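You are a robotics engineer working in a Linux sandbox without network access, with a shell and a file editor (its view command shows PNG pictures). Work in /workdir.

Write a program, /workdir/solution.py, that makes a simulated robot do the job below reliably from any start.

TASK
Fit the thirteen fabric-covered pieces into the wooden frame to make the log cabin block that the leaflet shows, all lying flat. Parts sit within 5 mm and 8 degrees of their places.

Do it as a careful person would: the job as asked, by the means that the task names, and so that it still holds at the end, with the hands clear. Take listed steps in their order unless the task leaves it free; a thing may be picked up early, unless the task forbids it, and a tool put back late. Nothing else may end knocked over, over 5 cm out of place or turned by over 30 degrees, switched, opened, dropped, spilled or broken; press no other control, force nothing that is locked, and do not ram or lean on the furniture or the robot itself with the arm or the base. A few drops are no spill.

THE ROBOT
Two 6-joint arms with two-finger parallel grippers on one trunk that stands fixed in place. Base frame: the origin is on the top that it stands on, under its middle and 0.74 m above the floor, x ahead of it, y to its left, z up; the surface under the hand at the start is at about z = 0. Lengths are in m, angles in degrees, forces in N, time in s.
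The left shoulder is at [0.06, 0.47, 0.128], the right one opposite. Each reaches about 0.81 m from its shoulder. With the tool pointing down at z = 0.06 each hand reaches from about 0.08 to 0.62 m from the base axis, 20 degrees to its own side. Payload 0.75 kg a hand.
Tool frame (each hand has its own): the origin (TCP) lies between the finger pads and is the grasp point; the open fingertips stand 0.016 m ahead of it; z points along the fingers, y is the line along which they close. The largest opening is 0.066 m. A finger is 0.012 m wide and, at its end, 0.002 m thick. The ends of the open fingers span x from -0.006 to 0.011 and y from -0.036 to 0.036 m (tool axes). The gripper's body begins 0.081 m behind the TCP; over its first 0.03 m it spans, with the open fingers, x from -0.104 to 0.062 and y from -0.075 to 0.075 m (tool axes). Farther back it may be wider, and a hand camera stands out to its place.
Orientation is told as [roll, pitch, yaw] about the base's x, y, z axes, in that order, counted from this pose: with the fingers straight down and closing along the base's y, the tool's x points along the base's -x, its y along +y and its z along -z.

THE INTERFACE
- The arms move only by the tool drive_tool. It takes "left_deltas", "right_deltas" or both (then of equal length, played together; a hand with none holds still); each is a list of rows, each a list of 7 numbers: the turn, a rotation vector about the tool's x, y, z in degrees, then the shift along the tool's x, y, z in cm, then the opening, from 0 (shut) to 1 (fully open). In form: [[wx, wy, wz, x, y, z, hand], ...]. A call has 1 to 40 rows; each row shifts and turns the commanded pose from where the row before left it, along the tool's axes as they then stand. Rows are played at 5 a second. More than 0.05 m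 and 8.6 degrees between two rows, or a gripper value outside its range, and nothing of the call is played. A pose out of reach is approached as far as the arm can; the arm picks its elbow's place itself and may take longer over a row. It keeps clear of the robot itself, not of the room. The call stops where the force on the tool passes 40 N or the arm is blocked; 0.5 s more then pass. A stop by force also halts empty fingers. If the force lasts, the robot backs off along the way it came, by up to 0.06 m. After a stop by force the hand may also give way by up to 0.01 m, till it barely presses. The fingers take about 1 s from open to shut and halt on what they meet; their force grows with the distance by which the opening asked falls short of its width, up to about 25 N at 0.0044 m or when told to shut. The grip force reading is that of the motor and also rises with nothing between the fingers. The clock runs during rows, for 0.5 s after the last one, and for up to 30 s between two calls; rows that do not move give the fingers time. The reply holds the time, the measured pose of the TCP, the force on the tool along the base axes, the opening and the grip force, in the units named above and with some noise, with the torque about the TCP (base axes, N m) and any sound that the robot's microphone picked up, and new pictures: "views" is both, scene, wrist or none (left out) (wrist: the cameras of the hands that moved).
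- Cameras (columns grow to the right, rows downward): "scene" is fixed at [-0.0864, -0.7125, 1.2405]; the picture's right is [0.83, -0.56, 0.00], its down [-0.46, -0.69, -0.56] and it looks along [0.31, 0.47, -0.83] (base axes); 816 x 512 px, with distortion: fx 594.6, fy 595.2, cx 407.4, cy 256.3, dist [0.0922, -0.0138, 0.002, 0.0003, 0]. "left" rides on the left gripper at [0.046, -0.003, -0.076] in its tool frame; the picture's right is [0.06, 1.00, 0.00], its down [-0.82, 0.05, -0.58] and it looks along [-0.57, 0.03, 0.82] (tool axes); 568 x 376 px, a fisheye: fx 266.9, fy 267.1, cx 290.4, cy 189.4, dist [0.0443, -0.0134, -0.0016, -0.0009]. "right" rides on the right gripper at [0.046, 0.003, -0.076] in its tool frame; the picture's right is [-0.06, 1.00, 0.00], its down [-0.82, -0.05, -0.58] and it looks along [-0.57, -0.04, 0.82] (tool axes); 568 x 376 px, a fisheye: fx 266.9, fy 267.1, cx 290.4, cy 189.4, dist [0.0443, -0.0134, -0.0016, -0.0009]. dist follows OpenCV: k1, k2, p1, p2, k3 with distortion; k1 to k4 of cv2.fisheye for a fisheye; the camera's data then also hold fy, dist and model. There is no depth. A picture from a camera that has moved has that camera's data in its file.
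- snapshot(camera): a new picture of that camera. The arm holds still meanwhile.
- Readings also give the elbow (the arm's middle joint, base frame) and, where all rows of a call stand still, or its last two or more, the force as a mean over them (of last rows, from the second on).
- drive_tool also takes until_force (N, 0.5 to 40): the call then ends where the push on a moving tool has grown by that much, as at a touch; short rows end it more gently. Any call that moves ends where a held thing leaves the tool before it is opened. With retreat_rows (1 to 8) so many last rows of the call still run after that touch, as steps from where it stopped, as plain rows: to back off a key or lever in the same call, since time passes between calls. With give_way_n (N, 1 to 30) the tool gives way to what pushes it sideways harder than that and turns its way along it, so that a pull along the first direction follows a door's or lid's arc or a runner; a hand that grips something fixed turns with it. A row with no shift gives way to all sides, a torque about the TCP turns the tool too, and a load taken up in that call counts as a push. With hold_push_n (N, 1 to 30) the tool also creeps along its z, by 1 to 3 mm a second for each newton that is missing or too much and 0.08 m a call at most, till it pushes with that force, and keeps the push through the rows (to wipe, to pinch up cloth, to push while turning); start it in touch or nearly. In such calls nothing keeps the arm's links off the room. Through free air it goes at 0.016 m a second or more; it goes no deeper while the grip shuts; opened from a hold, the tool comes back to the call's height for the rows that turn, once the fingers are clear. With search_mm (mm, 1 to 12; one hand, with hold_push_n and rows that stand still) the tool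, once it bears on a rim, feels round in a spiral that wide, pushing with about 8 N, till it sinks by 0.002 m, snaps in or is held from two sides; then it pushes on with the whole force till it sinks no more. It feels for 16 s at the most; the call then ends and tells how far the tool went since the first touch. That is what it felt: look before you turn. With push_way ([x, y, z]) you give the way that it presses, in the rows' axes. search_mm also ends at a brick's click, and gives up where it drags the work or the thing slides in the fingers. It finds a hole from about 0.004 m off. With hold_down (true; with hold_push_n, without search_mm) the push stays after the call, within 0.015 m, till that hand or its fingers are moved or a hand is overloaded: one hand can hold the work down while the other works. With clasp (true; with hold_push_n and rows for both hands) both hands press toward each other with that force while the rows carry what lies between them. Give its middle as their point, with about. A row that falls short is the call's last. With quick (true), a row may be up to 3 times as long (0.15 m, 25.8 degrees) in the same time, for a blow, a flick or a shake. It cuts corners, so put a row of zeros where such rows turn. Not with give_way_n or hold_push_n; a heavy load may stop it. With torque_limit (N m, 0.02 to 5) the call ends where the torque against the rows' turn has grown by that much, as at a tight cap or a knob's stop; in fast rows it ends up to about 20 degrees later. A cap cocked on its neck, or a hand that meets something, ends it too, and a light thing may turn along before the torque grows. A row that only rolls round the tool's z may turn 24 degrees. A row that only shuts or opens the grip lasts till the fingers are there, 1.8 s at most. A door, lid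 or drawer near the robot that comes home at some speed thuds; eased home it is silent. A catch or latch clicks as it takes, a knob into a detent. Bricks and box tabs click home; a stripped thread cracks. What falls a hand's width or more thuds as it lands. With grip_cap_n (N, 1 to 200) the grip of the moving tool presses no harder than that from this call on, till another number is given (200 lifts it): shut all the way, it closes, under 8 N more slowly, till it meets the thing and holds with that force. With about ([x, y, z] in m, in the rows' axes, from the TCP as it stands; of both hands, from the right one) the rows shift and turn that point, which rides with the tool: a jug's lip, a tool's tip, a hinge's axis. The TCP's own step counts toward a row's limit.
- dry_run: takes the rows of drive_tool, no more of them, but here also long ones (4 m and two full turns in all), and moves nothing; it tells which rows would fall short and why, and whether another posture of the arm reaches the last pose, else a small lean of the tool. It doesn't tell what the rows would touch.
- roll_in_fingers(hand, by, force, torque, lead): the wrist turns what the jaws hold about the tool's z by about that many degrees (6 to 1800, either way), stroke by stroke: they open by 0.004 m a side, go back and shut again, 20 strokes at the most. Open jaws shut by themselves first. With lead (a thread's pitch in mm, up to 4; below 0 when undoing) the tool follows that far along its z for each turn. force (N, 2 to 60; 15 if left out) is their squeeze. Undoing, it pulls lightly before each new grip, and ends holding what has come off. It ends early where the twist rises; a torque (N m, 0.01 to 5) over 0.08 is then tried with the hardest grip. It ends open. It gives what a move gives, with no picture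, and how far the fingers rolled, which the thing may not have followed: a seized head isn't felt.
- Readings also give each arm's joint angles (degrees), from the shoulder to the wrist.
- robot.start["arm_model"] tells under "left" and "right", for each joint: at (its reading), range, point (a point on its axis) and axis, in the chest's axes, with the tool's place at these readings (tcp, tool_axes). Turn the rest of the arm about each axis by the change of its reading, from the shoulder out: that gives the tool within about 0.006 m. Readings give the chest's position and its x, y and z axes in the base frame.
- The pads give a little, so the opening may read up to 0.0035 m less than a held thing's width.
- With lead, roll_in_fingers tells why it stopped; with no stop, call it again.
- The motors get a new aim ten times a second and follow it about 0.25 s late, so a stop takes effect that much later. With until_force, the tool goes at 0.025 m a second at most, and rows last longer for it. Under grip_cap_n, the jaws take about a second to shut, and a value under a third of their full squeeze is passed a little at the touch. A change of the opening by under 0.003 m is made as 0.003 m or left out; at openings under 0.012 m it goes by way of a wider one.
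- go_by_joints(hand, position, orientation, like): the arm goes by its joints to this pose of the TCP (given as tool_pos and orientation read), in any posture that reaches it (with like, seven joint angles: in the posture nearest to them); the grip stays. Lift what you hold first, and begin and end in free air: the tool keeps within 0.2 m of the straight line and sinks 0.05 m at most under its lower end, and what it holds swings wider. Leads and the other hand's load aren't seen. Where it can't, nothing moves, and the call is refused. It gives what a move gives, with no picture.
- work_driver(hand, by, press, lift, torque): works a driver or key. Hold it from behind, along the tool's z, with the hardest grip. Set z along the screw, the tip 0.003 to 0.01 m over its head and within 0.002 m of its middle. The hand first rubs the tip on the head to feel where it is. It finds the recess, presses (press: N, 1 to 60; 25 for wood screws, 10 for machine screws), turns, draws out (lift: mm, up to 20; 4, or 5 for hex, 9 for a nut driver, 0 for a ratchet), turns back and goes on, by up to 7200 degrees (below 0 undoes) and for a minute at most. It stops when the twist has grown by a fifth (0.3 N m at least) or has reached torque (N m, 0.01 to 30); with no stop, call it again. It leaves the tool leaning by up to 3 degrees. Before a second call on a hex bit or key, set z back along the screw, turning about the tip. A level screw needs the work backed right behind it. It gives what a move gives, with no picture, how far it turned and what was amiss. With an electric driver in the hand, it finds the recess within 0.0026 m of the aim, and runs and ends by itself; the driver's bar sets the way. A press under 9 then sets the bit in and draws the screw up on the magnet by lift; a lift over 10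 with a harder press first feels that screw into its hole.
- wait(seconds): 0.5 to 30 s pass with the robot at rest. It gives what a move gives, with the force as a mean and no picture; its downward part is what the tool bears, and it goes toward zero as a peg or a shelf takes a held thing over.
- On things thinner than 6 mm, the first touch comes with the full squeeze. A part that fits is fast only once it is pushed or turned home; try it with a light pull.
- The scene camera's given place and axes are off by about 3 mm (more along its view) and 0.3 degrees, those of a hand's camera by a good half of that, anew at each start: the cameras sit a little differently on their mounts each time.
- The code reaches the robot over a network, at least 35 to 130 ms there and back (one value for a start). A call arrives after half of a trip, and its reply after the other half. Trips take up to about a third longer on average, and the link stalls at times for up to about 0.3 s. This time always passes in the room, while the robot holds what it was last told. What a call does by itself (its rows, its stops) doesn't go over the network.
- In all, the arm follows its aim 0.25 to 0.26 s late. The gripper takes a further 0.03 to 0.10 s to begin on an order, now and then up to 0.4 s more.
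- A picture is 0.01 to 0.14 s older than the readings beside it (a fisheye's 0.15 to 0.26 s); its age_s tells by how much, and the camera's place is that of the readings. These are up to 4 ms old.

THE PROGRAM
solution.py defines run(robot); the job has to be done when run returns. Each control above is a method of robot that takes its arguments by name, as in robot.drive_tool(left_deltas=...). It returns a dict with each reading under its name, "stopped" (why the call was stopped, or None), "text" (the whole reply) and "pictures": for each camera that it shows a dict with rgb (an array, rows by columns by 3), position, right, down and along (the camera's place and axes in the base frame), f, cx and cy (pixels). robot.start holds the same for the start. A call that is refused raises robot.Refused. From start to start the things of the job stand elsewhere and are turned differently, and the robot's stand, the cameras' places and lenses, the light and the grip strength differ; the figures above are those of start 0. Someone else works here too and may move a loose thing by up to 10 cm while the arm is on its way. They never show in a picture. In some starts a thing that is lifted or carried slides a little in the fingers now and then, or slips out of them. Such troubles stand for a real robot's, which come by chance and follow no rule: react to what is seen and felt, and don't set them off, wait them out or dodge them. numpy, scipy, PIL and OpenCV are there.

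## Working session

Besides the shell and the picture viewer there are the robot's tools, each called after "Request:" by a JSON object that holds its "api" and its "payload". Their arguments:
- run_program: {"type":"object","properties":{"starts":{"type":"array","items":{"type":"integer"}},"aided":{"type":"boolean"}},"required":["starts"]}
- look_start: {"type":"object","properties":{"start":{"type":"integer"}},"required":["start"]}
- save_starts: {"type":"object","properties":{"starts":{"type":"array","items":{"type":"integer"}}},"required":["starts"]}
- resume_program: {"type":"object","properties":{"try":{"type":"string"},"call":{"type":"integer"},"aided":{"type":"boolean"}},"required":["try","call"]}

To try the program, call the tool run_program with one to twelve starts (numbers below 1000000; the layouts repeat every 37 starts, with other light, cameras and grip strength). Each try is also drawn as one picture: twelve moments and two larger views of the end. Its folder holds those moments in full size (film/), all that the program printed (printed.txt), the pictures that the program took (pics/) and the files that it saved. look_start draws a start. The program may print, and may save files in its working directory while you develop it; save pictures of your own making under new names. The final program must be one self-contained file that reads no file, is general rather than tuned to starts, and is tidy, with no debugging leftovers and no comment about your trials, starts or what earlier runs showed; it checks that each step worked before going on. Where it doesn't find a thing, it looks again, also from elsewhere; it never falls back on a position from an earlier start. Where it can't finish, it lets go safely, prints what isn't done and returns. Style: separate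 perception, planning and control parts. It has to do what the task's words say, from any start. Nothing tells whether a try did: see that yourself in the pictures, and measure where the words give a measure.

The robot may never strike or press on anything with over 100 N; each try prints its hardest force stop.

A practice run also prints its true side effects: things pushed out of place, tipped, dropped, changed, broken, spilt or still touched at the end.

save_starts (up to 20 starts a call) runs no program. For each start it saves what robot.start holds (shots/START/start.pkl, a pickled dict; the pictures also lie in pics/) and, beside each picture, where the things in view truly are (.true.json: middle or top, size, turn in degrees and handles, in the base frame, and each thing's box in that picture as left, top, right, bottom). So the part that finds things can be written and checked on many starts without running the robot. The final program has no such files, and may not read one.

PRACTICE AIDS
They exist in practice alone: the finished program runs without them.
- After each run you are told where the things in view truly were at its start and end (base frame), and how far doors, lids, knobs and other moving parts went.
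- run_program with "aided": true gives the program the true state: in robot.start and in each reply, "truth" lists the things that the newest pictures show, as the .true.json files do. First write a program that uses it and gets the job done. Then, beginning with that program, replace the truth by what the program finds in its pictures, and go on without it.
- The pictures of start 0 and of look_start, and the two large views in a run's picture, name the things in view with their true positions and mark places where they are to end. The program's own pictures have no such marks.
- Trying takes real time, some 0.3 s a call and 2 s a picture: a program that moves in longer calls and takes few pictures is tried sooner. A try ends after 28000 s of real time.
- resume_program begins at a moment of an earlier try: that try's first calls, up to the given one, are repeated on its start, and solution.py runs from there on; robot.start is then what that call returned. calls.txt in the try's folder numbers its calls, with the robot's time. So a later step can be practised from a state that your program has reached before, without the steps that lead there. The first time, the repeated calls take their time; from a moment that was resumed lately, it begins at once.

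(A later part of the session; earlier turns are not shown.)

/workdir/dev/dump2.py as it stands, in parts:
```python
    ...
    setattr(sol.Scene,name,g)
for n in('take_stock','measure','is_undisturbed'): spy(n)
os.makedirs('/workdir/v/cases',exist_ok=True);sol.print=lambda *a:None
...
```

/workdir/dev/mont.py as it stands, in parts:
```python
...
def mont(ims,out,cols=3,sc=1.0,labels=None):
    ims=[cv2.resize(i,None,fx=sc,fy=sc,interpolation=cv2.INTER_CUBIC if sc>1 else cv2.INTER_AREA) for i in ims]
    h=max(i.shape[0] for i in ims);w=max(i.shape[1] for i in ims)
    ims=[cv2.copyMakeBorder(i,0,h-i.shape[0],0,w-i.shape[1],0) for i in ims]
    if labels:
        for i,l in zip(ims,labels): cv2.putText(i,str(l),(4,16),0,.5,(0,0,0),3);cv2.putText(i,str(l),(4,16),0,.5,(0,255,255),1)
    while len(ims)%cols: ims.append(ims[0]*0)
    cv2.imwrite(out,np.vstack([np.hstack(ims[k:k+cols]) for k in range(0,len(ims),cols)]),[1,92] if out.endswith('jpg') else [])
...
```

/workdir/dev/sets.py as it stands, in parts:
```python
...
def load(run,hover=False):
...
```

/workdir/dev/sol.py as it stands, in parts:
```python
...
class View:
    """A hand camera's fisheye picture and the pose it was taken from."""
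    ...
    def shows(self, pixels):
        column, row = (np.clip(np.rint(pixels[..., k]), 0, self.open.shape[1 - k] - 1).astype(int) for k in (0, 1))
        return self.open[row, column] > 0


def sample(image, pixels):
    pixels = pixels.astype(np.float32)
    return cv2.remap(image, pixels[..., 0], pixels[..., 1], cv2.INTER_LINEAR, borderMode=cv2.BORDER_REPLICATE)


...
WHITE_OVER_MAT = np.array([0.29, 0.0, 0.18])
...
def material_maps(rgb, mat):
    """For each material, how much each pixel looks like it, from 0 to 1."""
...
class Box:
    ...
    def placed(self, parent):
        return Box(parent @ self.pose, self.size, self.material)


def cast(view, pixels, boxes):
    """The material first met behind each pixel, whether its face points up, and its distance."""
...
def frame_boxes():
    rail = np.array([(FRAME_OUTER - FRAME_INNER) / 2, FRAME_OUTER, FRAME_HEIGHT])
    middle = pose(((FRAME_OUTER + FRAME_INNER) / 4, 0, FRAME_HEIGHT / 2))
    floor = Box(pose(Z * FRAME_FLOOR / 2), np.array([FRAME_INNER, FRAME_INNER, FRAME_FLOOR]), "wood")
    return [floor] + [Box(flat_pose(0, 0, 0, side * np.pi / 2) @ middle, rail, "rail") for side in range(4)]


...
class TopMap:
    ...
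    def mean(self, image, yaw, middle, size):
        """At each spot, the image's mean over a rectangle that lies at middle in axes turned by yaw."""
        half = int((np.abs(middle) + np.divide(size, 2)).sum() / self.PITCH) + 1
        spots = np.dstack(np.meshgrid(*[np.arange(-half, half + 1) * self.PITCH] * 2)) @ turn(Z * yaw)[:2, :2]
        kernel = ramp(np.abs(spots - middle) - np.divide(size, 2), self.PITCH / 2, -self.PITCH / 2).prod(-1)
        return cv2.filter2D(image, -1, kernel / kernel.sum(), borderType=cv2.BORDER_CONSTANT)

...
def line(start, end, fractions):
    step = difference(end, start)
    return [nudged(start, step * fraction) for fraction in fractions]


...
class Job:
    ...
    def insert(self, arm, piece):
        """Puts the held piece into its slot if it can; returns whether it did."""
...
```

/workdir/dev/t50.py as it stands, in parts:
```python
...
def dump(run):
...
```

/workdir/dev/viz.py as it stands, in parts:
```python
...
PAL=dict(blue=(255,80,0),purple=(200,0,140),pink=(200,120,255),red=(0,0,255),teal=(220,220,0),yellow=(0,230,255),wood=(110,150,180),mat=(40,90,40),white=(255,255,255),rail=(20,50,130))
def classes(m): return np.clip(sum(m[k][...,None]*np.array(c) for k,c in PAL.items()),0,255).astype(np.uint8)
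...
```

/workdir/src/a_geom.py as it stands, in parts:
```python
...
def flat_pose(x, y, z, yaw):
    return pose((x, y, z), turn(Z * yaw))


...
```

```bash
cd /workdir; cat src/h_job.py
```

```text
# ---------------------------------------------------------------------------
# Control: the job
# ---------------------------------------------------------------------------

# The fingers read less than the first opening on a piece that is on its side, and more than the second on one askew.
SIDE_GRIP, SQUARE_GRIP = 21 * MM, 24.1 * MM


def note(*args, **kw):
    pass


class Job:
    def __init__(self, robot):
        self.scene = Scene()
        self.arms = {side: Arm(robot, side, self.scene) for side in ("left", "right")}
        self.reaches = {side: arm.reach for side, arm in self.arms.items()}
        self.arms_agree, self.in_work = False, None
        for side, arm in self.arms.items():
            arm.develop(robot.start["pictures"][side])

    def park(self, arm):
        goal = viewpoint(arm.kinematics.sign, *PARKING)
        if np.linalg.norm(goal[:3, 3] - arm.tool[:3, 3]) > 0.05 and not arm.travel(goal):
            raise Trouble("no clear way to park an arm")

    def use(self, side):
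        """The arm on that side, with the other one out of its way."""
        self.park(self.arms["right" if side == "left" else "left"])
        return self.arms[side]

    def look_from(self, side, spots):
        """The views of an arm from those of these poses that it gets to."""
        arm, views = self.use(side), []
        arm.opening = FULL_OPENING
        for spot in spots:
            try:
                views += [arm.look()] if arm.travel(spot) else []
            except Trouble as trouble:
                print(f"Leaving out a view: {trouble}.")
        return views

    def match_origins(self, views):
        """Makes both arms count the grid's cells from the same one, by the frame that both see."""
        left, right = (find_frame(views[side], frame_boxes()) for side in ("left", "right"))
        self.arms_agree = left is not None and right is not None
        if self.arms_agree:
            self.scene.base = flattened(self.arms["left"].calibration.base)
            shift = np.round((left - right)[:3, 3] / GRID_PITCH) * GRID_PITCH
            self.arms["right"].calibration.shift_origin(shift)
            for view in views["right"]:
                view.pose = shifted(view.pose, shift)

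    def survey(self):
        """Looks over the table, and again from elsewhere if something is missing."""
        views = {side: [] for side in self.arms}
        for viewpoints in VIEWPOINTS:
            for side in self.arms:
                views[side] += self.look_from(side, [viewpoint(self.arms[side].kinematics.sign, *spot) for spot in viewpoints])
            if not self.arms_agree:
                self.match_origins(views)
            if self.arms_agree and self.scene.take_stock(views["left"] + views["right"]):
                break
        note("survey", scene=self.scene)

    def examine(self, piece, views):
        """Measures a piece where it should lie and notes its print, or forgets that place if it isn't there."""
        scene, expected = self.scene, piece.pose
        if np.linalg.norm(piece.pose[:2, 3] - scene.frame[:2, 3]) < FRAME_INNER * 0.7:
            scene.track_frame(views, [piece.box.placed(piece.pose)])
        if not scene.measure(piece, views):
            piece.forget()
            raise Trouble("it is not where it was expected")
        piece.pose = piece.turned_like(piece.pose, expected)
        piece.note_print(views[0], piece.pose)

    def approach(self, piece):
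        """Brings the best arm above the piece and measures the piece from two sides."""
        for grip in itertools.islice(plan_grips(self.scene, self.reaches, piece), 25):
            arm, expected = self.use(grip.side), turned_about(piece.pose, grip.quarters)
            tool = grip.tool(piece, expected)
            above = arm.reach.first_viewpoint(tool)
            arm.opening = FULL_OPENING
            opening = grip.opening(piece, expected, self.scene.neighbours(piece))
            if arm.travel(arm.reach.second_viewpoint(above, piece), None, [above, lifted(tool), tool], opening):
                note("plan", piece=str(piece), grip=grip)
                from_beside = arm.look()
                arm.move(above)
                piece.pose = expected
                self.examine(piece, [arm.look(), from_beside])
                return arm, grip
        piece.forget()
        raise Trouble("no arm reaches it")

    def look_at_hand(self, arm, piece, over_frame=False):
        """Measures how the piece sits in the fingers, and where the frame is."""
        view, scene = arm.look(), self.scene
        tracked = not over_frame or scene.track_frame([view], [piece.box.placed(arm.tool @ arm.held)])
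        likeness, where = fit_held(view, piece, arm.tool @ arm.held, scene.neighbours(piece))
        note("held", views=[view], fit=Fit(where, None, likeness, 0), boxes=[piece.box], guess=arm.tool @ arm.held, tool=arm.tool, others=scene.neighbours(piece))
        if not arm.grips or likeness < KNOWN_AGAIN:
            raise Trouble("it does not sit in the fingers as it should")
        arm.held = without_roll(inverse(arm.tool) @ where, -Z)
        piece.note_print(view, arm.tool @ arm.held)
        return tracked

    def grip_target(self, piece, grip, opening):
        rise = finger_rise(self.scene, piece, grip, opening)
        if rise == np.inf:
            raise Trouble("there is no room for the fingers beside it")
        return shifted(grip.tool(piece, piece.pose), Z * rise)

    def reach_round(self, arm, piece, grip):
        """Lowers the open fingers round a piece, with a last look from just above it."""
        neighbours = self.scene.neighbours(piece)
        opening = grip.opening(piece, piece.pose, neighbours)
        tool = self.grip_target(piece, grip, opening)
        if arm.reach.visit_cost([tool]) == np.inf:
            raise Trouble("it needs another grip")
        arm.opening, near = opening, shifted(tool, Z * 18 * MM)
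        arm.follow(eased_line(arm.tool, lifted(tool)) + eased_line(lifted(tool), near), rest=0)
        arm.settle(near, 1.5 * MM, DEG)
        view = arm.look()
        likeness, where = track_print(view, piece.box.placed(piece.pose), piece.known_print, [2 * MM, 2 * MM, 0, 0, 0, 2 * DEG])
        note("near", views=[view], fit=Fit(where, None, likeness, 0), boxes=[piece.box], guess=piece.pose, others=neighbours)
        if likeness < KNOWN_AGAIN:
            raise Trouble("it no longer lies under the hand")
        piece.pose = where
        tool = self.grip_target(piece, grip, opening)
        arm.settle(shifted(tool, Z * 18 * MM), 2 * MM, 1.5 * DEG, 2)
        arm.lower(eased_line(arm.tool, tool), 1.5 * MM, DEG)

    def grasp(self, arm, piece, grip):
        self.reach_round(arm, piece, grip)
        arm.set_opening(0)
        if arm.gap > SQUARE_GRIP:
            arm.play(arm.still_rows(3))
        note("shut", gap=arm.gap)
        if not arm.grips or arm.gap > CELL + 7 * MM:
            raise Trouble("the fingers did not shut on its sides")
        piece.pose = grip.gripped(piece, piece.pose, JAMMING_ANGLE)

    def lift(self, arm, piece):
        """Lifts the grasped piece and checks how it sits. One that may hang crooked goes straight back down."""
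        held = inverse(arm.tool) @ piece.pose
        along = unit(held[:3, 0] * (1, 0, 1))
        arm.held = pose(held[:3, 3] * (1, 0, 1), np.column_stack([along, Y, np.cross(along, Y)]))
        grasping = arm.tool
        arm.move(lifted(grasping))
        if arm.gap > SQUARE_GRIP:
            raise Trouble("it sits askew in the fingers")
        if piece.on_side != (arm.gap < SIDE_GRIP):
            piece.on_side = not piece.on_side
            raise Trouble("it is another way up than it seemed")
        try:
            self.look_at_hand(arm, piece)
        except Trouble:
            if arm.grips:
                arm.move(shifted(grasping, Z * 4 * MM), touching=True)
                self.let_go(arm, piece)
            raise

    def let_go(self, arm, piece):
        arm.set_opening(max(arm.gap + 5 * MM, CELL + 6 * MM))
        if arm.held is not None:
            piece.pose, arm.held = without_roll(arm.tool @ arm.held), None
            if piece.on_side and abs(arm.tool[2, 1]) > 0.5:
                piece.on_side = False
                arm.move(arm.tool @ pose(-Z * 25 * MM), rest=0)
        arm.rise()

    def put_down(self, arm, piece, places=()):
        """Puts the held piece at the first of these places that the arm reaches, or else back where it was."""
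        for place in itertools.chain(itertools.islice(places, 25), [piece.pose]):
            tool = place @ inverse(arm.held)
            if arm.travel(lifted(tool), load_points(piece, arm.held), [tool]):
                arm.move(shifted(tool, Z * 22 * MM), rest=0)
                arm.settle(shifted(tool, Z * 22 * MM), 2 * MM, DEG, 2)
                arm.move(shifted(tool, Z * 4 * MM), rest=0)
                arm.slide(shifted(tool, Z * 4 * MM), tool)
                note("put down", miss=difference(arm.tool, tool), at=np.round(place[:3, 3] / MM))
                return self.let_go(arm, piece)
        raise Trouble("there is no place to put it down")

    def hand_over(self, arm, piece):
        """Puts the held piece down where either arm can get a better grip on it."""
        piece.handovers += 1
        self.put_down(arm, piece, resting_places(self.scene, self.reaches, arm.side, piece, arm.held))

    def work_in(self, arm, piece, above, dipped, pushed, level):
        """Leads the held piece down into its slot, unless it comes to rest on an edge; returns whether it is inside."""
        scene = self.scene
        if not arm.lower(slow_line(above, dipped), 1.5 * MM, DEG):
            note("step", k="blocked", end=dipped, arm=arm, piece=piece)
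            return False
        arm.settle(dipped, 1.5 * MM, DEG, 2)
        note("step", k="dipped", end=dipped, arm=arm, piece=piece)
        arm.slide(dipped, pushed, most=2 * MM)
        note("step", k="pushed", end=pushed, arm=arm, piece=piece)
        arm.slide(pushed, level)
        note("step", k="level", end=level, arm=arm, piece=piece)
        if arm.is_held_up(level):
            return False
        beside, home = seating_poses(scene, piece, level @ arm.held, arm.held)
        arm.slide(level, beside, scene.slot(piece)[:3, 1], within=3.5 * MM, most=4 * MM)
        note("step", k="beside", end=beside, arm=arm, piece=piece)
        arm.slide(beside, home, most=6 * MM)
        note("step", k="home", end=home, arm=arm, piece=piece)
        arm.play(arm.still_rows(1))
        self.look_at_hand(arm, piece, over_frame=True)
        note("inside", misfit=np.round(np.array(scene.misfit(piece, arm.tool @ arm.held)) / MM, 1), rims=scene.rims(piece))
        return scene.is_inside(piece, arm.tool @ arm.held, 7 * MM)

    def try_insertion(self, arm, piece, quarters):
        """Aims the held piece at its slot and works it in; backs out again and returns False if it doesn't go in."""
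        steps = insertion_tools(self.scene, piece, quarters, arm.held)
        if not sits_well(piece, arm.held) or arm.reach.visit_cost(steps[::3], load_points(piece, arm.held)) == np.inf:
            return False
        arm.move(steps[0])
        self.look_at_hand(arm, piece, over_frame=True)
        above, *onward = insertion_tools(self.scene, piece, quarters, arm.held)
        arm.settle(above, tries=5)
        note("step", k="above", end=above, arm=arm, piece=piece)
        if self.work_in(arm, piece, above, *onward):
            return True
        note("backed")
        arm.follow(slow_line(arm.tool, at_height(arm.tool, above[2, 3] + 3 * MM), 2.5 * MM), touching=True)
        self.look_at_hand(arm, piece, over_frame=True)
        return False

    def insert(self, arm, piece):
        """Puts the held piece into its slot if it can; returns whether it did."""
        scene = self.scene
        if not sits_well(piece, arm.held):
            return False
        for _, quarters in placings(scene, arm.reach, piece, arm.held):
            steps = insertion_tools(scene, piece, quarters, arm.held)
            if arm.travel(at_height(steps[0], TRAVEL_HEIGHT + 10 * MM), load_points(piece, arm.held), steps[1::2]):
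                if not self.look_at_hand(arm, piece, over_frame=True):
                    self.put_down(arm, piece)
                    piece.pose = None
                    raise Trouble("the frame is not where it was")
                if not any(self.try_insertion(arm, piece, quarters) for _ in range(3)):
                    return False
                self.let_go(arm, piece)
                piece.pose = turned_about(scene.slot(piece), quarters)
                self.inspect(arm, piece)
                return True
        return False

    def inspect(self, arm, piece):
        arm.set_opening(FULL_OPENING)
        first = arm.look()
        if not arm.travel(arm.reach.second_viewpoint(arm.tool, piece)):
            raise Trouble("it could not be seen from a second place")
        self.examine(piece, [first, arm.look()])

    def press(self, spot, drag=np.zeros(3)):
        """Presses with shut fingers on the piece at that spot, and drags it by so much. Returns the arm that did, if any."""
        for side, tool in pressing_poses(self.reaches, spot)[:8]:
            arm, above, end = self.use(side), shifted(tool, Z * 24 * MM), shifted(tool, drag)
            if arm.travel(at_height(tool, TRAVEL_HEIGHT), onward=[tool, end]):
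                arm.set_opening(0)
                arm.move(above)
                arm.settle(above, 1.5 * MM, DEG)
                arm.follow(slow_line(above, tool), touching=True)
                if drag.any():
                    arm.slide(tool, end, unit(drag), within=2 * MM, most=8 * MM)
                note("pressed", miss=difference(arm.tool, end))
                arm.move(at_height(arm.tool, TRAVEL_HEIGHT))
                return arm

    def press_home(self, piece):
        piece.pressed = True
        arm = self.press(higher_end(self.scene, piece))
        if arm:
            piece.pose = piece.turned_like(self.scene.slot(piece), piece.pose)
            self.inspect(arm, piece)

    def drag(self, piece):
        """Drags a piece clear of its neighbours; returns whether it could."""
        plan = plan_drag(self.scene, piece)
        note("drag", shift=plan and np.round(plan[1] / MM), side=piece.on_side)
        if plan is None or not self.press(*plan):
            return False
        piece.pose = shifted(piece.pose, plan[1] * 0.9)
        return True

    def attempt(self, piece):
        scene = self.scene
        if piece.pose is None:
            self.survey()
        if piece.pose is None:
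            raise Trouble("it was not found")
        arm, grip = self.approach(piece)
        if not scene.is_inside(piece, piece.pose) or piece.pressed and not scene.is_down(piece, piece.pose, SEATED):
            piece.pressed = False
            if not has_room(scene, piece, grip) and self.drag(piece):
                return
            self.grasp(arm, piece, grip)
            if grip.twist:
                return self.let_go(arm, piece)
            self.lift(arm, piece)
            if not (grip.direct and self.insert(arm, piece)):
                return self.hand_over(arm, piece)
        for _ in range(2):
            if scene.is_inside(piece, piece.pose) and not scene.is_down(piece, piece.pose, FLUSH):
                self.press_home(piece)
        note("result", piece=str(piece), misfit=np.round(np.array(scene.misfit(piece, piece.pose)) / MM, 1))
        piece.fitted = scene.is_down(piece, piece.pose, SEATED)

    def free_hands(self):
        """Puts down what is held, opens the hands and lifts them."""
        piece = self.in_work
        for arm in self.arms.values():
            if arm.held is not None:
                arm.play(arm.still_rows(4))
                if arm.grips:
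                    arm.rise()
                    self.hand_over(arm, piece)
                else:
                    piece.pose = arm.held = None
            if arm.opening == 0:
                self.let_go(arm, piece)
            arm.rise()

    def fit(self, piece):
        """Fits one piece, recovering from what goes wrong; returns whether it is in."""
        self.in_work = piece
        for _ in range(12):
            try:
                self.free_hands()
                self.attempt(piece)
            except Trouble as trouble:
                print(f"Trying again with the {piece}: {trouble}.")
                note("trouble", piece=str(piece), why=str(trouble))
            if piece.fitted:
                return True
        return False

    def check_block(self):
        """Looks over the finished block, and takes every piece that seems out of place for a loose one."""
        scene = self.scene
        views = [view for side, spots in block_viewpoints(scene, self.reaches).items() if spots for view in self.look_from(side, spots)]
        if not scene.track_frame(views):
            self.survey()
        for piece in [piece for piece in scene.pieces if not scene.is_undisturbed(piece, views)]:
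            piece.fitted = False

    def build(self):
        """Fits the pieces in the leaflet's order, and goes over those again that the check finds amiss."""
        for round_ in range(3):
            if not all(self.fit(piece) for piece in self.scene.loose):
                return
            if round_ < 2:
                self.check_block()
            if not self.scene.loose:
                return

    def finish(self):
        self.free_hands()
        for arm in self.arms.values():
            self.park(arm)


def run(robot):
    job = Job(robot)
    for step in (job.build, job.finish):
        try:
            step()
        except Trouble as trouble:
            print(f"Could not go on: {trouble}.")
    if job.scene.loose:
        print("Not fitted:", ", ".join(map(str, job.scene.loose)))
```

```bash
cd /workdir; cat dev/sets.py; cat dev/viz.py; cat dev/mont.py; cat dev/build.py; cat dev/ed.py; python3 - <<'E'
import pickle,sys
sys.path.insert(0,'dev')
import sol
f=open('v/cases/027_start13.pkl','rb')
c=pickle.load(f)
print(c.keys(),c['kind'],len(c['views']))
for k,v in list(c['truth'].items())[:30]: print(k,v)
E
```

```text
from viz import *
D=pickle.load(open('/workdir/v/sets.pkl','rb'))
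def load(run,hover=False):
    T,E=D[run];out=[];mat={}
    off={s:np.mean([(e['tool']-e['read'])[:3,3] for e in E if e['side']==s],0)*[1,1,0] for s in('left','right')}
    k=np.round((off['left']-off['right'])/GRID_PITCH)*GRID_PITCH
    for e in E:
        tag=e['tag'] if e['tag']=='start' else e['tag'][0]
        if tag=='hover' and not hover: continue
        v=View({**e['pic'],'rgb':cv2.imdecode(e['pic']['rgb'],1)});v.mask_fingers(inverse(e['tool'])@v.pose,.066)
        m=mat_colour(v.rgb);mat[e['side']]=m if m is not None else mat[e['side']];v.materials=material_maps(v.rgb,mat[e['side']])
        if e['side']=='right': v.pose=shifted(v.pose,k)
        v.side=e['side'];v.tag=e['tag'];out.append(v)
    return T,out,(off['left']+off['right']+k)/2
from sol import *
from mont import mont
import pickle
np.set_printoptions(suppress=True,linewidth=200,precision=2)
PAL=dict(blue=(255,80,0),purple=(200,0,140),pink=(200,120,255),red=(0,0,255),teal=(220,220,0),yellow=(0,230,255),wood=(110,150,180),mat=(40,90,40),white=(255,255,255),rail=(20,50,130))
def classes(m): return np.clip(sum(m[k][...,None]*np.array(c) for k,c in PAL.items()),0,255).astype(np.uint8)
def dots(im,uv,col,sc=1,r=1):
    for p in uv: cv2.circle(im,tuple(np.round(((p+.5)*sc-.5)*8).astype(int).tolist()),int(r*8),col,-1,cv2.LINE_AA,3)
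def draw(view,boxes,where,others=(),sc=2,im=None,col=(0,255,0)):
    if im is None: im=cv2.resize(view.rgb[...,::-1],None,fx=sc,fy=sc,interpolation=cv2.INTER_CUBIC)
    o=Outline(view,boxes,where,others,3*MM);dots(im,o.pixels,col,sc,1);return im
def crop(im,uv,r):
    im=cv2.copyMakeBorder(im,r,r,r,r,0);u,v=np.clip(np.round(uv).astype(int),0,[im.shape[1]-2*r,im.shape[0]-2*r]);return im[v:v+2*r,u:u+2*r].copy()
import sys,cv2,numpy as np
def mont(ims,out,cols=3,sc=1.0,labels=None):
    ims=[cv2.resize(i,None,fx=sc,fy=sc,interpolation=cv2.INTER_CUBIC if sc>1 else cv2.INTER_AREA) for i in ims]
    h=max(i.shape[0] for i in ims);w=max(i.shape[1] for i in ims)
    ims=[cv2.copyMakeBorder(i,0,h-i.shape[0],0,w-i.shape[1],0) for i in ims]
    if labels:
        for i,l in zip(ims,labels): cv2.putText(i,str(l),(4,16),0,.5,(0,0,0),3);cv2.putText(i,str(l),(4,16),0,.5,(0,255,255),1)
    while len(ims)%cols: ims.append(ims[0]*0)
    cv2.imwrite(out,np.vstack([np.hstack(ims[k:k+cols]) for k in range(0,len(ims),cols)]),[1,92] if out.endswith('jpg') else [])
if __name__=='__main__':
    fs=sys.argv[3:]
    mont([cv2.imread(f) for f in fs],'/workdir/v/a.jpg',int(sys.argv[1]),float(sys.argv[2]),[f.split('/')[-1][:-4] for f in fs])
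import glob
open('/workdir/dev/sol.py','w').write(''.join(open(f).read() for f in sorted(glob.glob('/workdir/src/[a-z]_*.py'))).rstrip()+'\n')
def sub(f,a,b):
    f='/workdir/src/'+dict(a='a_geom',b='b_cam',c='c_colour',d='d_block',e='e_model',f='f_plan',g='g_arm',h='h_job')[f]+'.py'
    s=open(f).read();assert s.count(a)==1,(f,s.count(a),a);open(f,'w').write(s.replace(a,b))
def between(f,a,b,new):
    f='/workdir/src/'+dict(a='a_geom',b='b_cam',c='c_colour',d='d_block',e='e_model',f='f_plan',g='g_arm',h='h_job')[f]+'.py'
    s=open(f).read();assert s.count(a)==1,(f,a);i=s.index(a);j=s.index(b,i+1) if b else len(s);open(f,'w').write(s[:i]+new+s[j:])
dict_keys(['kind', 'n', 'scene', 'views', 'piece', 'truth', 'result', 'after']) take_stock 12
('block frame', (0.211, 0.211, 0.02), (0.348, 0.069, 0.01)) (38, {'name': 'block frame', 'centre': [0.348, 0.069, 0.01], 'size': [0.211, 0.211, 0.02], 'yaw': -84.0, 'tilt': 0, 'foot_top_z': [0.0, 0.02]})
('fabric square', (0.025, 0.025, 0.02), (0.197, 0.089, 0.01)) (38, {'name': 'fabric square', 'centre': [0.197, 0.089, 0.01], 'size': [0.025, 0.025, 0.02], 'yaw': 154.0, 'tilt': 0, 'foot_top_z': [0.0, 0.02]})
('fabric square', (0.025, 0.025, 0.02), (0.461, -0.095, 0.014)) (38, {'name': 'fabric square', 'centre': [0.461, -0.095, 0.014], 'size': [0.025, 0.025, 0.02], 'yaw': 112.0, 'tilt': 24, 'foot_top_z': [-0.001, 0.028]})
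('short fabric log', (0.05, 0.025, 0.02), (0.175, 0.223, 0.01)) (38, {'name': 'short fabric log', 'centre': [0.175, 0.223, 0.01], 'size': [0.05, 0.025, 0.02], 'yaw': -159.0, 'tilt': 0, 'foot_top_z': [0.0, 0.02]})
('short fabric log', (0.05, 0.025, 0.02), (0.319, -0.3, 0.016)) (38, {'name': 'short fabric log', 'centre': [0.319, -0.3, 0.016], 'size': [0.05, 0.025, 0.02], 'yaw': -88.0, 'tilt': 0, 'foot_top_z': [0.006, 0.026]})
('short fabric log', (0.075, 0.025, 0.02), (0.326, 0.513, 0.013)) (38, {'name': 'short fabric log', 'centre': [0.326, 0.513, 0.013], 'size': [0.075, 0.025, 0.02], 'yaw': 94.0, 'tilt': 5, 'foot_top_z': [0.0, 0.026]})
('short fabric log', (0.075, 0.025, 0.02), (0.44, -0.188, 0.016)) (38, {'name': 'short fabric log', 'centre': [0.44, -0.188, 0.016], 'size': [0.075, 0.025, 0.02], 'yaw': -152.0, 'tilt': 0, 'foot_top_z': [0.006, 0.026]})
('long fabric log', (0.1, 0.025, 0.02), (0.238, -0.289, 0.016)) (38, {'name': 'long fabric log', 'centre': [0.238, -0.289, 0.016], 'size': [0.1, 0.025, 0.02], 'yaw': -154.0, 'tilt': 0, 'foot_top_z': [0.006, 0.026]})
('long fabric log', (0.1, 0.025, 0.02), (0.088, -0.161, 0.01)) (38, {'name': 'long fabric log', 'centre': [0.088, -0.161, 0.01], 'size': [0.1, 0.025, 0.02], 'yaw': -42.0, 'tilt': 0, 'foot_top_z': [0.0, 0.02]})
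('long fabric log', (0.125, 0.025, 0.02), (0.373, -0.26, 0.016)) (38, {'name': 'long fabric log', 'centre': [0.373, -0.26, 0.016], 'size': [0.125, 0.025, 0.02], 'yaw': -88.0, 'tilt': 0, 'foot_top_z': [0.006, 0.026]})
('long fabric log', (0.125, 0.025, 0.02), (0.515, 0.399, 0.01)) (38, {'name': 'long fabric log', 'centre': [0.515, 0.399, 0.01], 'size': [0.125, 0.025, 0.02], 'yaw': 29.0, 'tilt': 0, 'foot_top_z': [0.0, 0.02]})
('long fabric log', (0.15, 0.025, 0.02), (0.314, -0.165, 0.016)) (38, {'name': 'long fabric log', 'centre': [0.314, -0.165, 0.016], 'size': [0.15, 0.025, 0.02], 'yaw': -88.0, 'tilt': 0, 'foot_top_z': [0.006, 0.026]})
('long fabric log', (0.15, 0.025, 0.02), (0.394, 0.314, 0.016)) (38, {'name': 'long fabric log', 'centre': [0.394, 0.314, 0.016], 'size': [0.15, 0.025, 0.02], 'yaw': -84.0, 'tilt': 0, 'foot_top_z': [0.006, 0.026]})
('long fabric log', (0.175, 0.025, 0.02), (0.299, 0.351, 0.016)) (38, {'name': 'long fabric log', 'centre': [0.299, 0.351, 0.016], 'size': [0.175, 0.025, 0.02], 'yaw': 109.0, 'tilt': 0, 'foot_top_z': [0.006, 0.026]})
('small design board', (0.26, 0.17, 0.006), (0.334, 0.35, 0.003)) (38, {'name': 'small design board', 'centre': [0.334, 0.35, 0.003], 'size': [0.26, 0.17, 0.006], 'yaw': -84.0, 'tilt': 0, 'foot_top_z': [0.0, 0.006]})
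('large design board', (0.26, 0.225, 0.006), (0.343, -0.206, 0.003)) (36, {'name': 'large design board', 'centre': [0.343, -0.206, 0.003], 'size': [0.26, 0.225, 0.006], 'yaw': -88.0, 'tilt': 0, 'foot_top_z': [0.0, 0.006]})
('log cabin leaflet', (0.42, 0.193, 0.265), (0.602, 0.05, 0.133)) (6, {'name': 'log cabin leaflet', 'centre': [0.602, 0.05, 0.133], 'size': [0.42, 0.193, 0.265], 'yaw': -93.0, 'tilt': 0, 'foot_top_z': [0.0, 0.265]})
```

```bash
cd /workdir; cat > dev/cases.py <<'E'
from viz import *
import sol,sys
sys.modules['sol']=sol
def read(run):
    f=open('/workdir/v/cases/%s.pkl'%run,'rb')
    while True:
        try: yield pickle.load(f)
        except EOFError: return
def view(d):
    v=View.__new__(View);v.pose,v.focal,v.centre,v.lens=d['pose'],d['focal'],d['centre'],d['lens']
    v.rgb=cv2.imdecode(d['png'],1);v.smooth=cv2.GaussianBlur(v.rgb.astype(np.float32),(0,0),.7)
    v.open=cv2.imdecode(d['open'],0);v.on_grid=d['on_grid'];v.side=d['side'];v.n=d['n'];v.mat=d['mat']
    v.materials=material_maps(v.rgb,v.mat);return v
E
cd dev; rm -f ../v/a.jpg; python3 - <<'E'
from cases import *
c=next(read('027_start13'))
vs=[view(d) for d in c['views']]
mont([v.rgb[...,::-1] for v in vs],'/workdir/v/a.jpg',3,1,['%s %d'%(v.side,v.n) for v in vs])
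E
```

```text
(no output)
```

View /workdir/v/a.jpg

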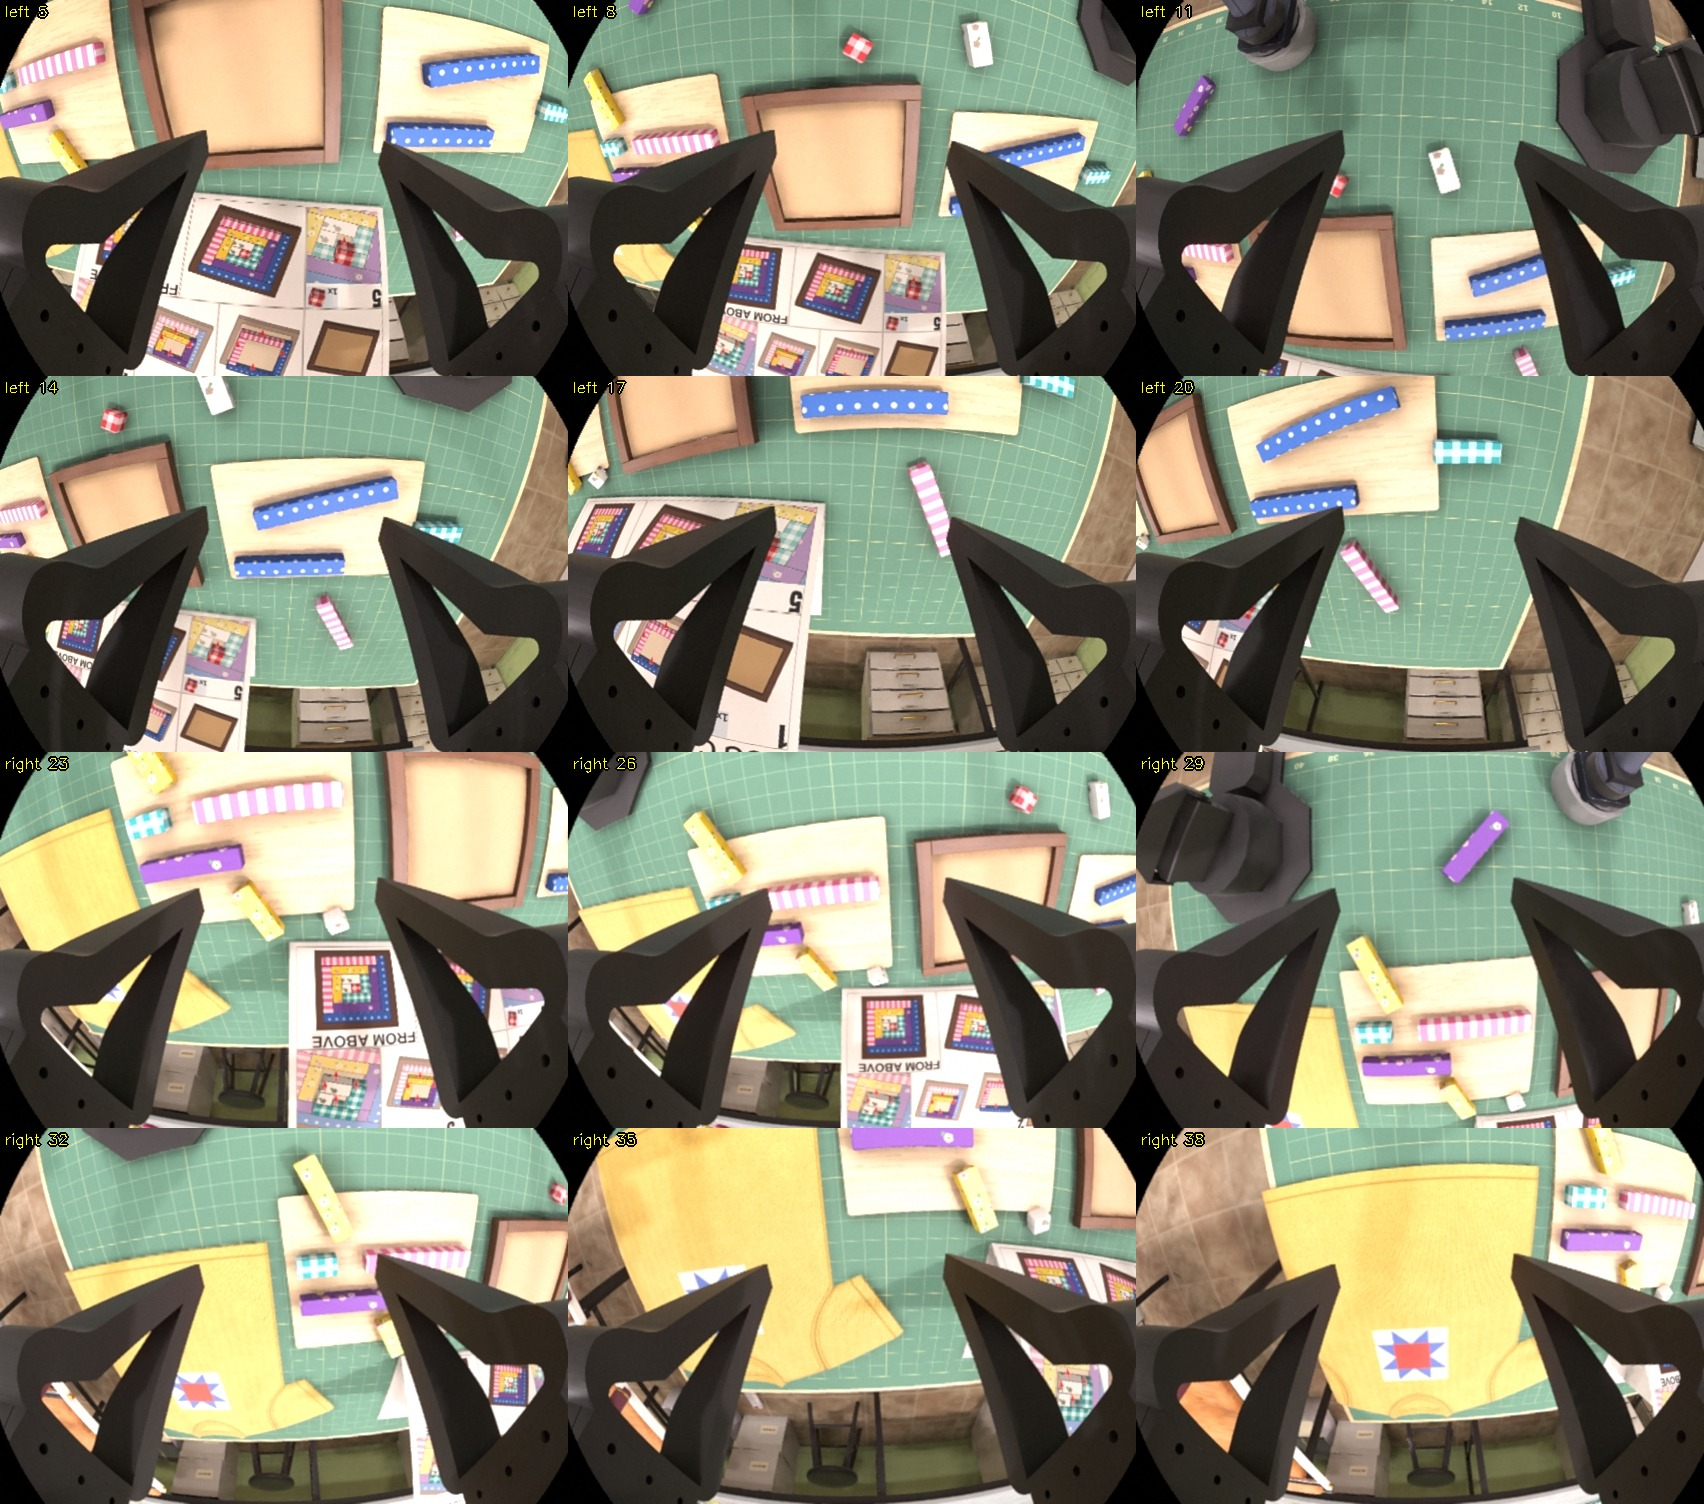

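```bash
cd /workdir/dev; rm -f ../v/a.jpg; cat > t72.py <<'E'
from cases import *
def chroma(v):
    log=np.log(v.smooth+4)-v.mat-WHITE_OVER_MAT
    r,g,b=np.moveaxis(log,-1,0);return r-g,b-g,(log+WHITE_OVER_MAT).mean(-1)
ims=[]
for run,idx in(('027_start13',(6,9)),('027_start2013',(6,9)),('027_start1033',(0,6)),('027_start2058',(0,6))):
    c=next(read(run))
    for k in idx:
        v=view(c['views'][k]);ims+=[v.rgb[:260,:,::-1],classes(v.materials)[:260]]
mont(ims,'/workdir/v/a.jpg',4,.8)
E
python3 t72.py
```

```text
(no output)
```

View /workdir/v/a.jpg

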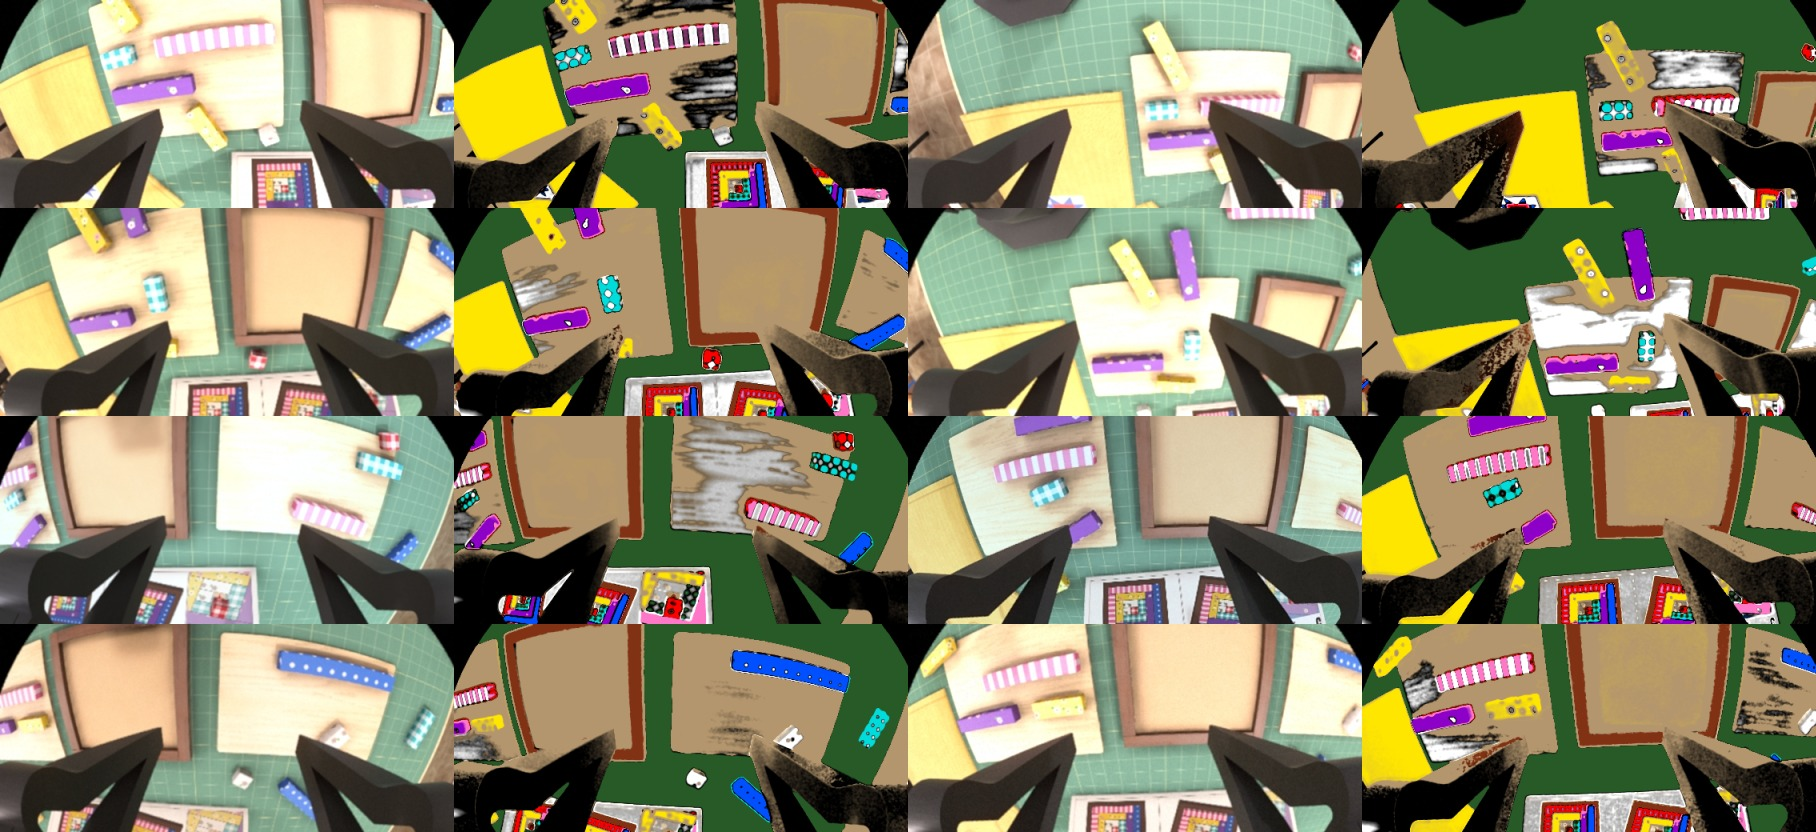

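```bash
cd /workdir; ls -d 0* 2>/dev/null | head; ls; ls v/*.py; df -h . | tail -1; sed -n 1,60p dev/rec.py; ls runs | tr '\n' ' '
```

```text
dev
pics
runs
shots
solution.py
src
start0
v
v/final_022.py
v/sol_011.py
v/sol_011b.py
v/sol_012.py
v/sol_014.py
v/sol_014b.py
v/sol_015.py
v/sol_016.py
v/sol_017.py
v/sol_018.py
v/sol_020.py
v/sol_021.py
v/sol_023.py
/dev/vda        252G   13G   69G  16% /
"""Recording proxy and offline replay."""
import pickle,numpy as np,cv2,zlib
def pack(r):
    r=dict(r)
    if r.get('pictures'):
        r['pictures']={k:{**p,'rgb':cv2.imencode('.png',np.ascontiguousarray(p['rgb']))[1]} for k,p in r['pictures'].items()}
    return r
def unpack(r):
    r=dict(r)
    if r.get('pictures'):
        r['pictures']={k:{**p,'rgb':cv2.imdecode(p['rgb'],1)} for k,p in r['pictures'].items()}
    return r
class Rec:
    def __init__(s,robot):
        s.robot=robot;s.start=robot.start;s.Refused=robot.Refused;s.f=open('log.pkl','wb');pickle.dump(('start',{},pack(s.start)),s.f);s.n=0;s.last=s.start
    def __getattr__(s,name):
        def call(**kw):
            s.n+=1
            try: r=getattr(s.robot,name)(**kw)
            except s.Refused as e:
                pickle.dump((name,kw,str(e)),s.f);s.f.flush();raise
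            pickle.dump((name,kw,pack(r)),s.f);s.f.flush()
            if 'clock' in r: s.last=r
            if r.get('truth'): s.truth=r['truth']
            return r
        return call
def calls(run):
    with open(f'/workdir/runs/{run}/log.pkl','rb') as f:
        while True:
            try: yield pickle.load(f)
            except EOFError: return
class End(BaseException): pass
class Replay:
    class Refused(Exception): pass
    def __init__(s,run):
        s.it=calls(run);s.start=unpack(next(s.it)[2]);s.n=0;s.last=s.start
    def __getattr__(s,name):
        def call(**kw):
            s.n+=1
            try: n,k,r=next(s.it)
            except StopIteration: raise End('log ends')
            if n!=name: raise End(f'diverged at {s.n}: {name} vs {n}')
            if isinstance(r,str): raise s.Refused(r)
            if 'clock' in r: s.last=r
            if r.get('truth'): s.truth=r['truth']
            return unpack(r)
        return call
003_start6 004_start0 005_start1 006_start1 007_start2 007_start7 008_start0 008_start25 008_start30 008_start35 008_start40 008_start41 008_start46 008_start57 008_start6 008_start73 009_start0 009_start7 010_start0 011_start0 011_start7 012_start37 012_start39 012_start42 012_start43 012_start50 012_start56 012_start59 012_start62 012_start67 012_start72 013_start10 013_start15 013_start9 014_start37 014_start39 014_start42 014_start43 014_start50 014_start56 014_start59 014_start62 014_start67 014_start72 015_start39 015_start40 015_start41 015_start44 015_start45 015_start59 016_start11 016_start12 016_start14 016_start16 016_start17 016_start18 016_start21 016_start23 016_start24 016_start41 017_start26 017_start27 017_start28 017_start29 017_start31 017_start32 018_start28 019_start27 020_start27 021_start27 022_start1002 022_start1003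 022_start1004 022_start1032 022_start1033 027_start1004 027_start1033 027_start13 027_start2013 027_start2017 027_start2023 027_start2030 027_start2037 027_start2040 027_start2058 
```

```bash
cd /workdir/dev; sed -i "s/^for n in('take_stock','measure','is_undisturbed'): spy(n)/for n in('take_stock','measure','is_undisturbed'):\n    if hasattr(sol.Scene,n): spy(n)/" dump2.py
(OMP_NUM_THREADS=1 nohup sh -c "python3 dump2.py 017 017_start26 017_start29 017_start31 017_start32; python3 dump2.py 016 016_start11 016_start12 016_start14 016_start16 016_start17 016_start18 016_start21 016_start23 016_start24 016_start41" > ../v/d1.txt 2>&1 &)
cat > t73.py <<'E'
from cases import *
import glob
def fabric_of(t,v):
    pass
rows=[]
for fn in sorted(glob.glob('/workdir/v/cases/027*.pkl')):
    run=fn.split('/')[-1][:-4];seen=set()
    for c in read(run):
        if not c['result'] and c['kind']=='measure': pass
        S=pickle.loads(c['after'])
        if S.frame is None: continue
        fr=[(n,t) for n,t in c['truth'].values() if t['name']=='block frame'];n,t=max(fr,key=lambda a:a[0])
        off=np.r_[S.frame[:2,3]-t['centre'][:2],0]
        boards=[Box(flat_pose(*(np.array(t['centre'])+off),t['yaw']*DEG),np.array(t['size']),'board') for n,t in c['truth'].values() if 'board' in t['name']][-2:]
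        for d in c['views']:
            if d['n'] in seen: continue
            seen.add(d['n']);v=view(d)
            boxes=[p.box.placed(p.pose) for p in S.pieces if p.pose is not None]
            boxes+=[b.placed(S.frame) for b in frame_boxes()]+boards+S.obstacles
            px=np.dstack(np.meshgrid(np.arange(4,564,4),np.arange(4,372,4))).astype(float);sh=px.shape[:2]
            mat,top,dist=cast(v,px.reshape(-1,2),boxes);mat=mat.reshape(sh);top=top.reshape(sh)
            col=sample(v.smooth,px);ok=v.shows(px)
            clip=np.percentile(v.smooth[v.open>0],99.8,axis=0)
            for name in set(mat.ravel())-{'ground'}:
                m=cv2.erode(((mat==name)&top&ok).astype(np.uint8),np.ones((3,3),np.uint8))>0
                if m.sum()>=6:
                    x=col[m];x=x[np.random.permutation(len(x))[:40]]
                    rows.append((run,d['n'],name,x,v.mat,clip))
pickle.dump(rows,open('/workdir/v/cols.pkl','wb'));print(len(rows))
E
time python3 t73.py; python3 -c "import matplotlib; print(matplotlib.__version__)"
```

```text
5316
real	1m2.174s
user	1m0.972s
sys	0m0.734s
Traceback (most recent call last):
  File "<string>", line 1, in <module>
    import matplotlib; print(matplotlib.__version__)
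    ^^^^^^^^^^^^^^^^^
ModuleNotFoundError: No module named 'matplotlib'
```

```bash
cd /workdir/dev; rm -f ../v/a.jpg; cat > plot.py <<'E'
from viz import *
PAL2={**PAL,'board':(90,200,90),'white':(200,200,200),'wood':(30,110,220)}
def scatter(pts,xr,yr,size=600,title=''):
    im=np.zeros((size,size,3),np.uint8)
    fx=lambda x:((np.asarray(x)-xr[0])/(xr[1]-xr[0])*size).astype(int);fy=lambda y:(size-(np.asarray(y)-yr[0])/(yr[1]-yr[0])*size).astype(int)
    for x in np.arange(-3,3,.1): cv2.line(im,(int(fx(x)),0),(int(fx(x)),size),(110,)*3 if abs(x)<1e-6 else (40,)*3);cv2.line(im,(0,int(fy(x))),(size,int(fy(x))),(110,)*3 if abs(x)<1e-6 else (40,)*3)
    X_=np.concatenate([p[0] for p in pts]);Y_=np.concatenate([p[1] for p in pts]);C=np.vstack([np.tile(PAL2[p[2]],(len(p[0]),1)) for p in pts])
    o=np.random.permutation(len(X_));x,y,C=fx(X_[o]),fy(Y_[o]),C[o];k=(x>=0)&(x<size)&(y>=0)&(y<size)
    im[y[k],x[k]]=C[k]
    cv2.putText(im,title+' x%s y%s'%(xr,yr),(4,16),0,.45,(255,255,255),1);return im
E
python3 - <<'E'
from plot import *
R=pickle.load(open('/workdir/v/cols.pkl','rb'))
A=[];B=[];C=[];D=[];E_=[];F=[]
for run,n,name,x,mat,clip in R:
    l=np.log(x+4)-mat-WHITE_OVER_MAT;k=np.log(x+4)-np.log(clip+4)
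    A.append((l[:,0]-l[:,1],l[:,2]-l[:,1],name));B.append((k[:,0]-k[:,1],k[:,2]-k[:,1],name))
    if name in('yellow','wood','board'):
        C.append((l[:,0]-l[:,1],l[:,2]-l[:,1],name));D.append((k[:,0]-k[:,1],k[:,2]-k[:,1],name));E_.append((k[:,1],k[:,2]-k[:,1],name));F.append((l[:,1],l[:,2]-l[:,1],name))
mont([scatter(A,(-.7,.7),(-.7,.7),title='mat wb'),scatter(C,(-.4,.4),(-.7,.1),title='mat wb'),scatter(F,(-.2,.8),(-.7,.1),title='G over mat'),scatter(B,(-.7,.7),(-.7,.7),title='clip wb'),scatter(D,(-.4,.4),(-.7,.1),title='clip wb'),scatter(E_,(-.7,.1),(-.7,.1),title='G over clip')],'/workdir/v/a.jpg',3,1)
E
```

```text
(no output)
```

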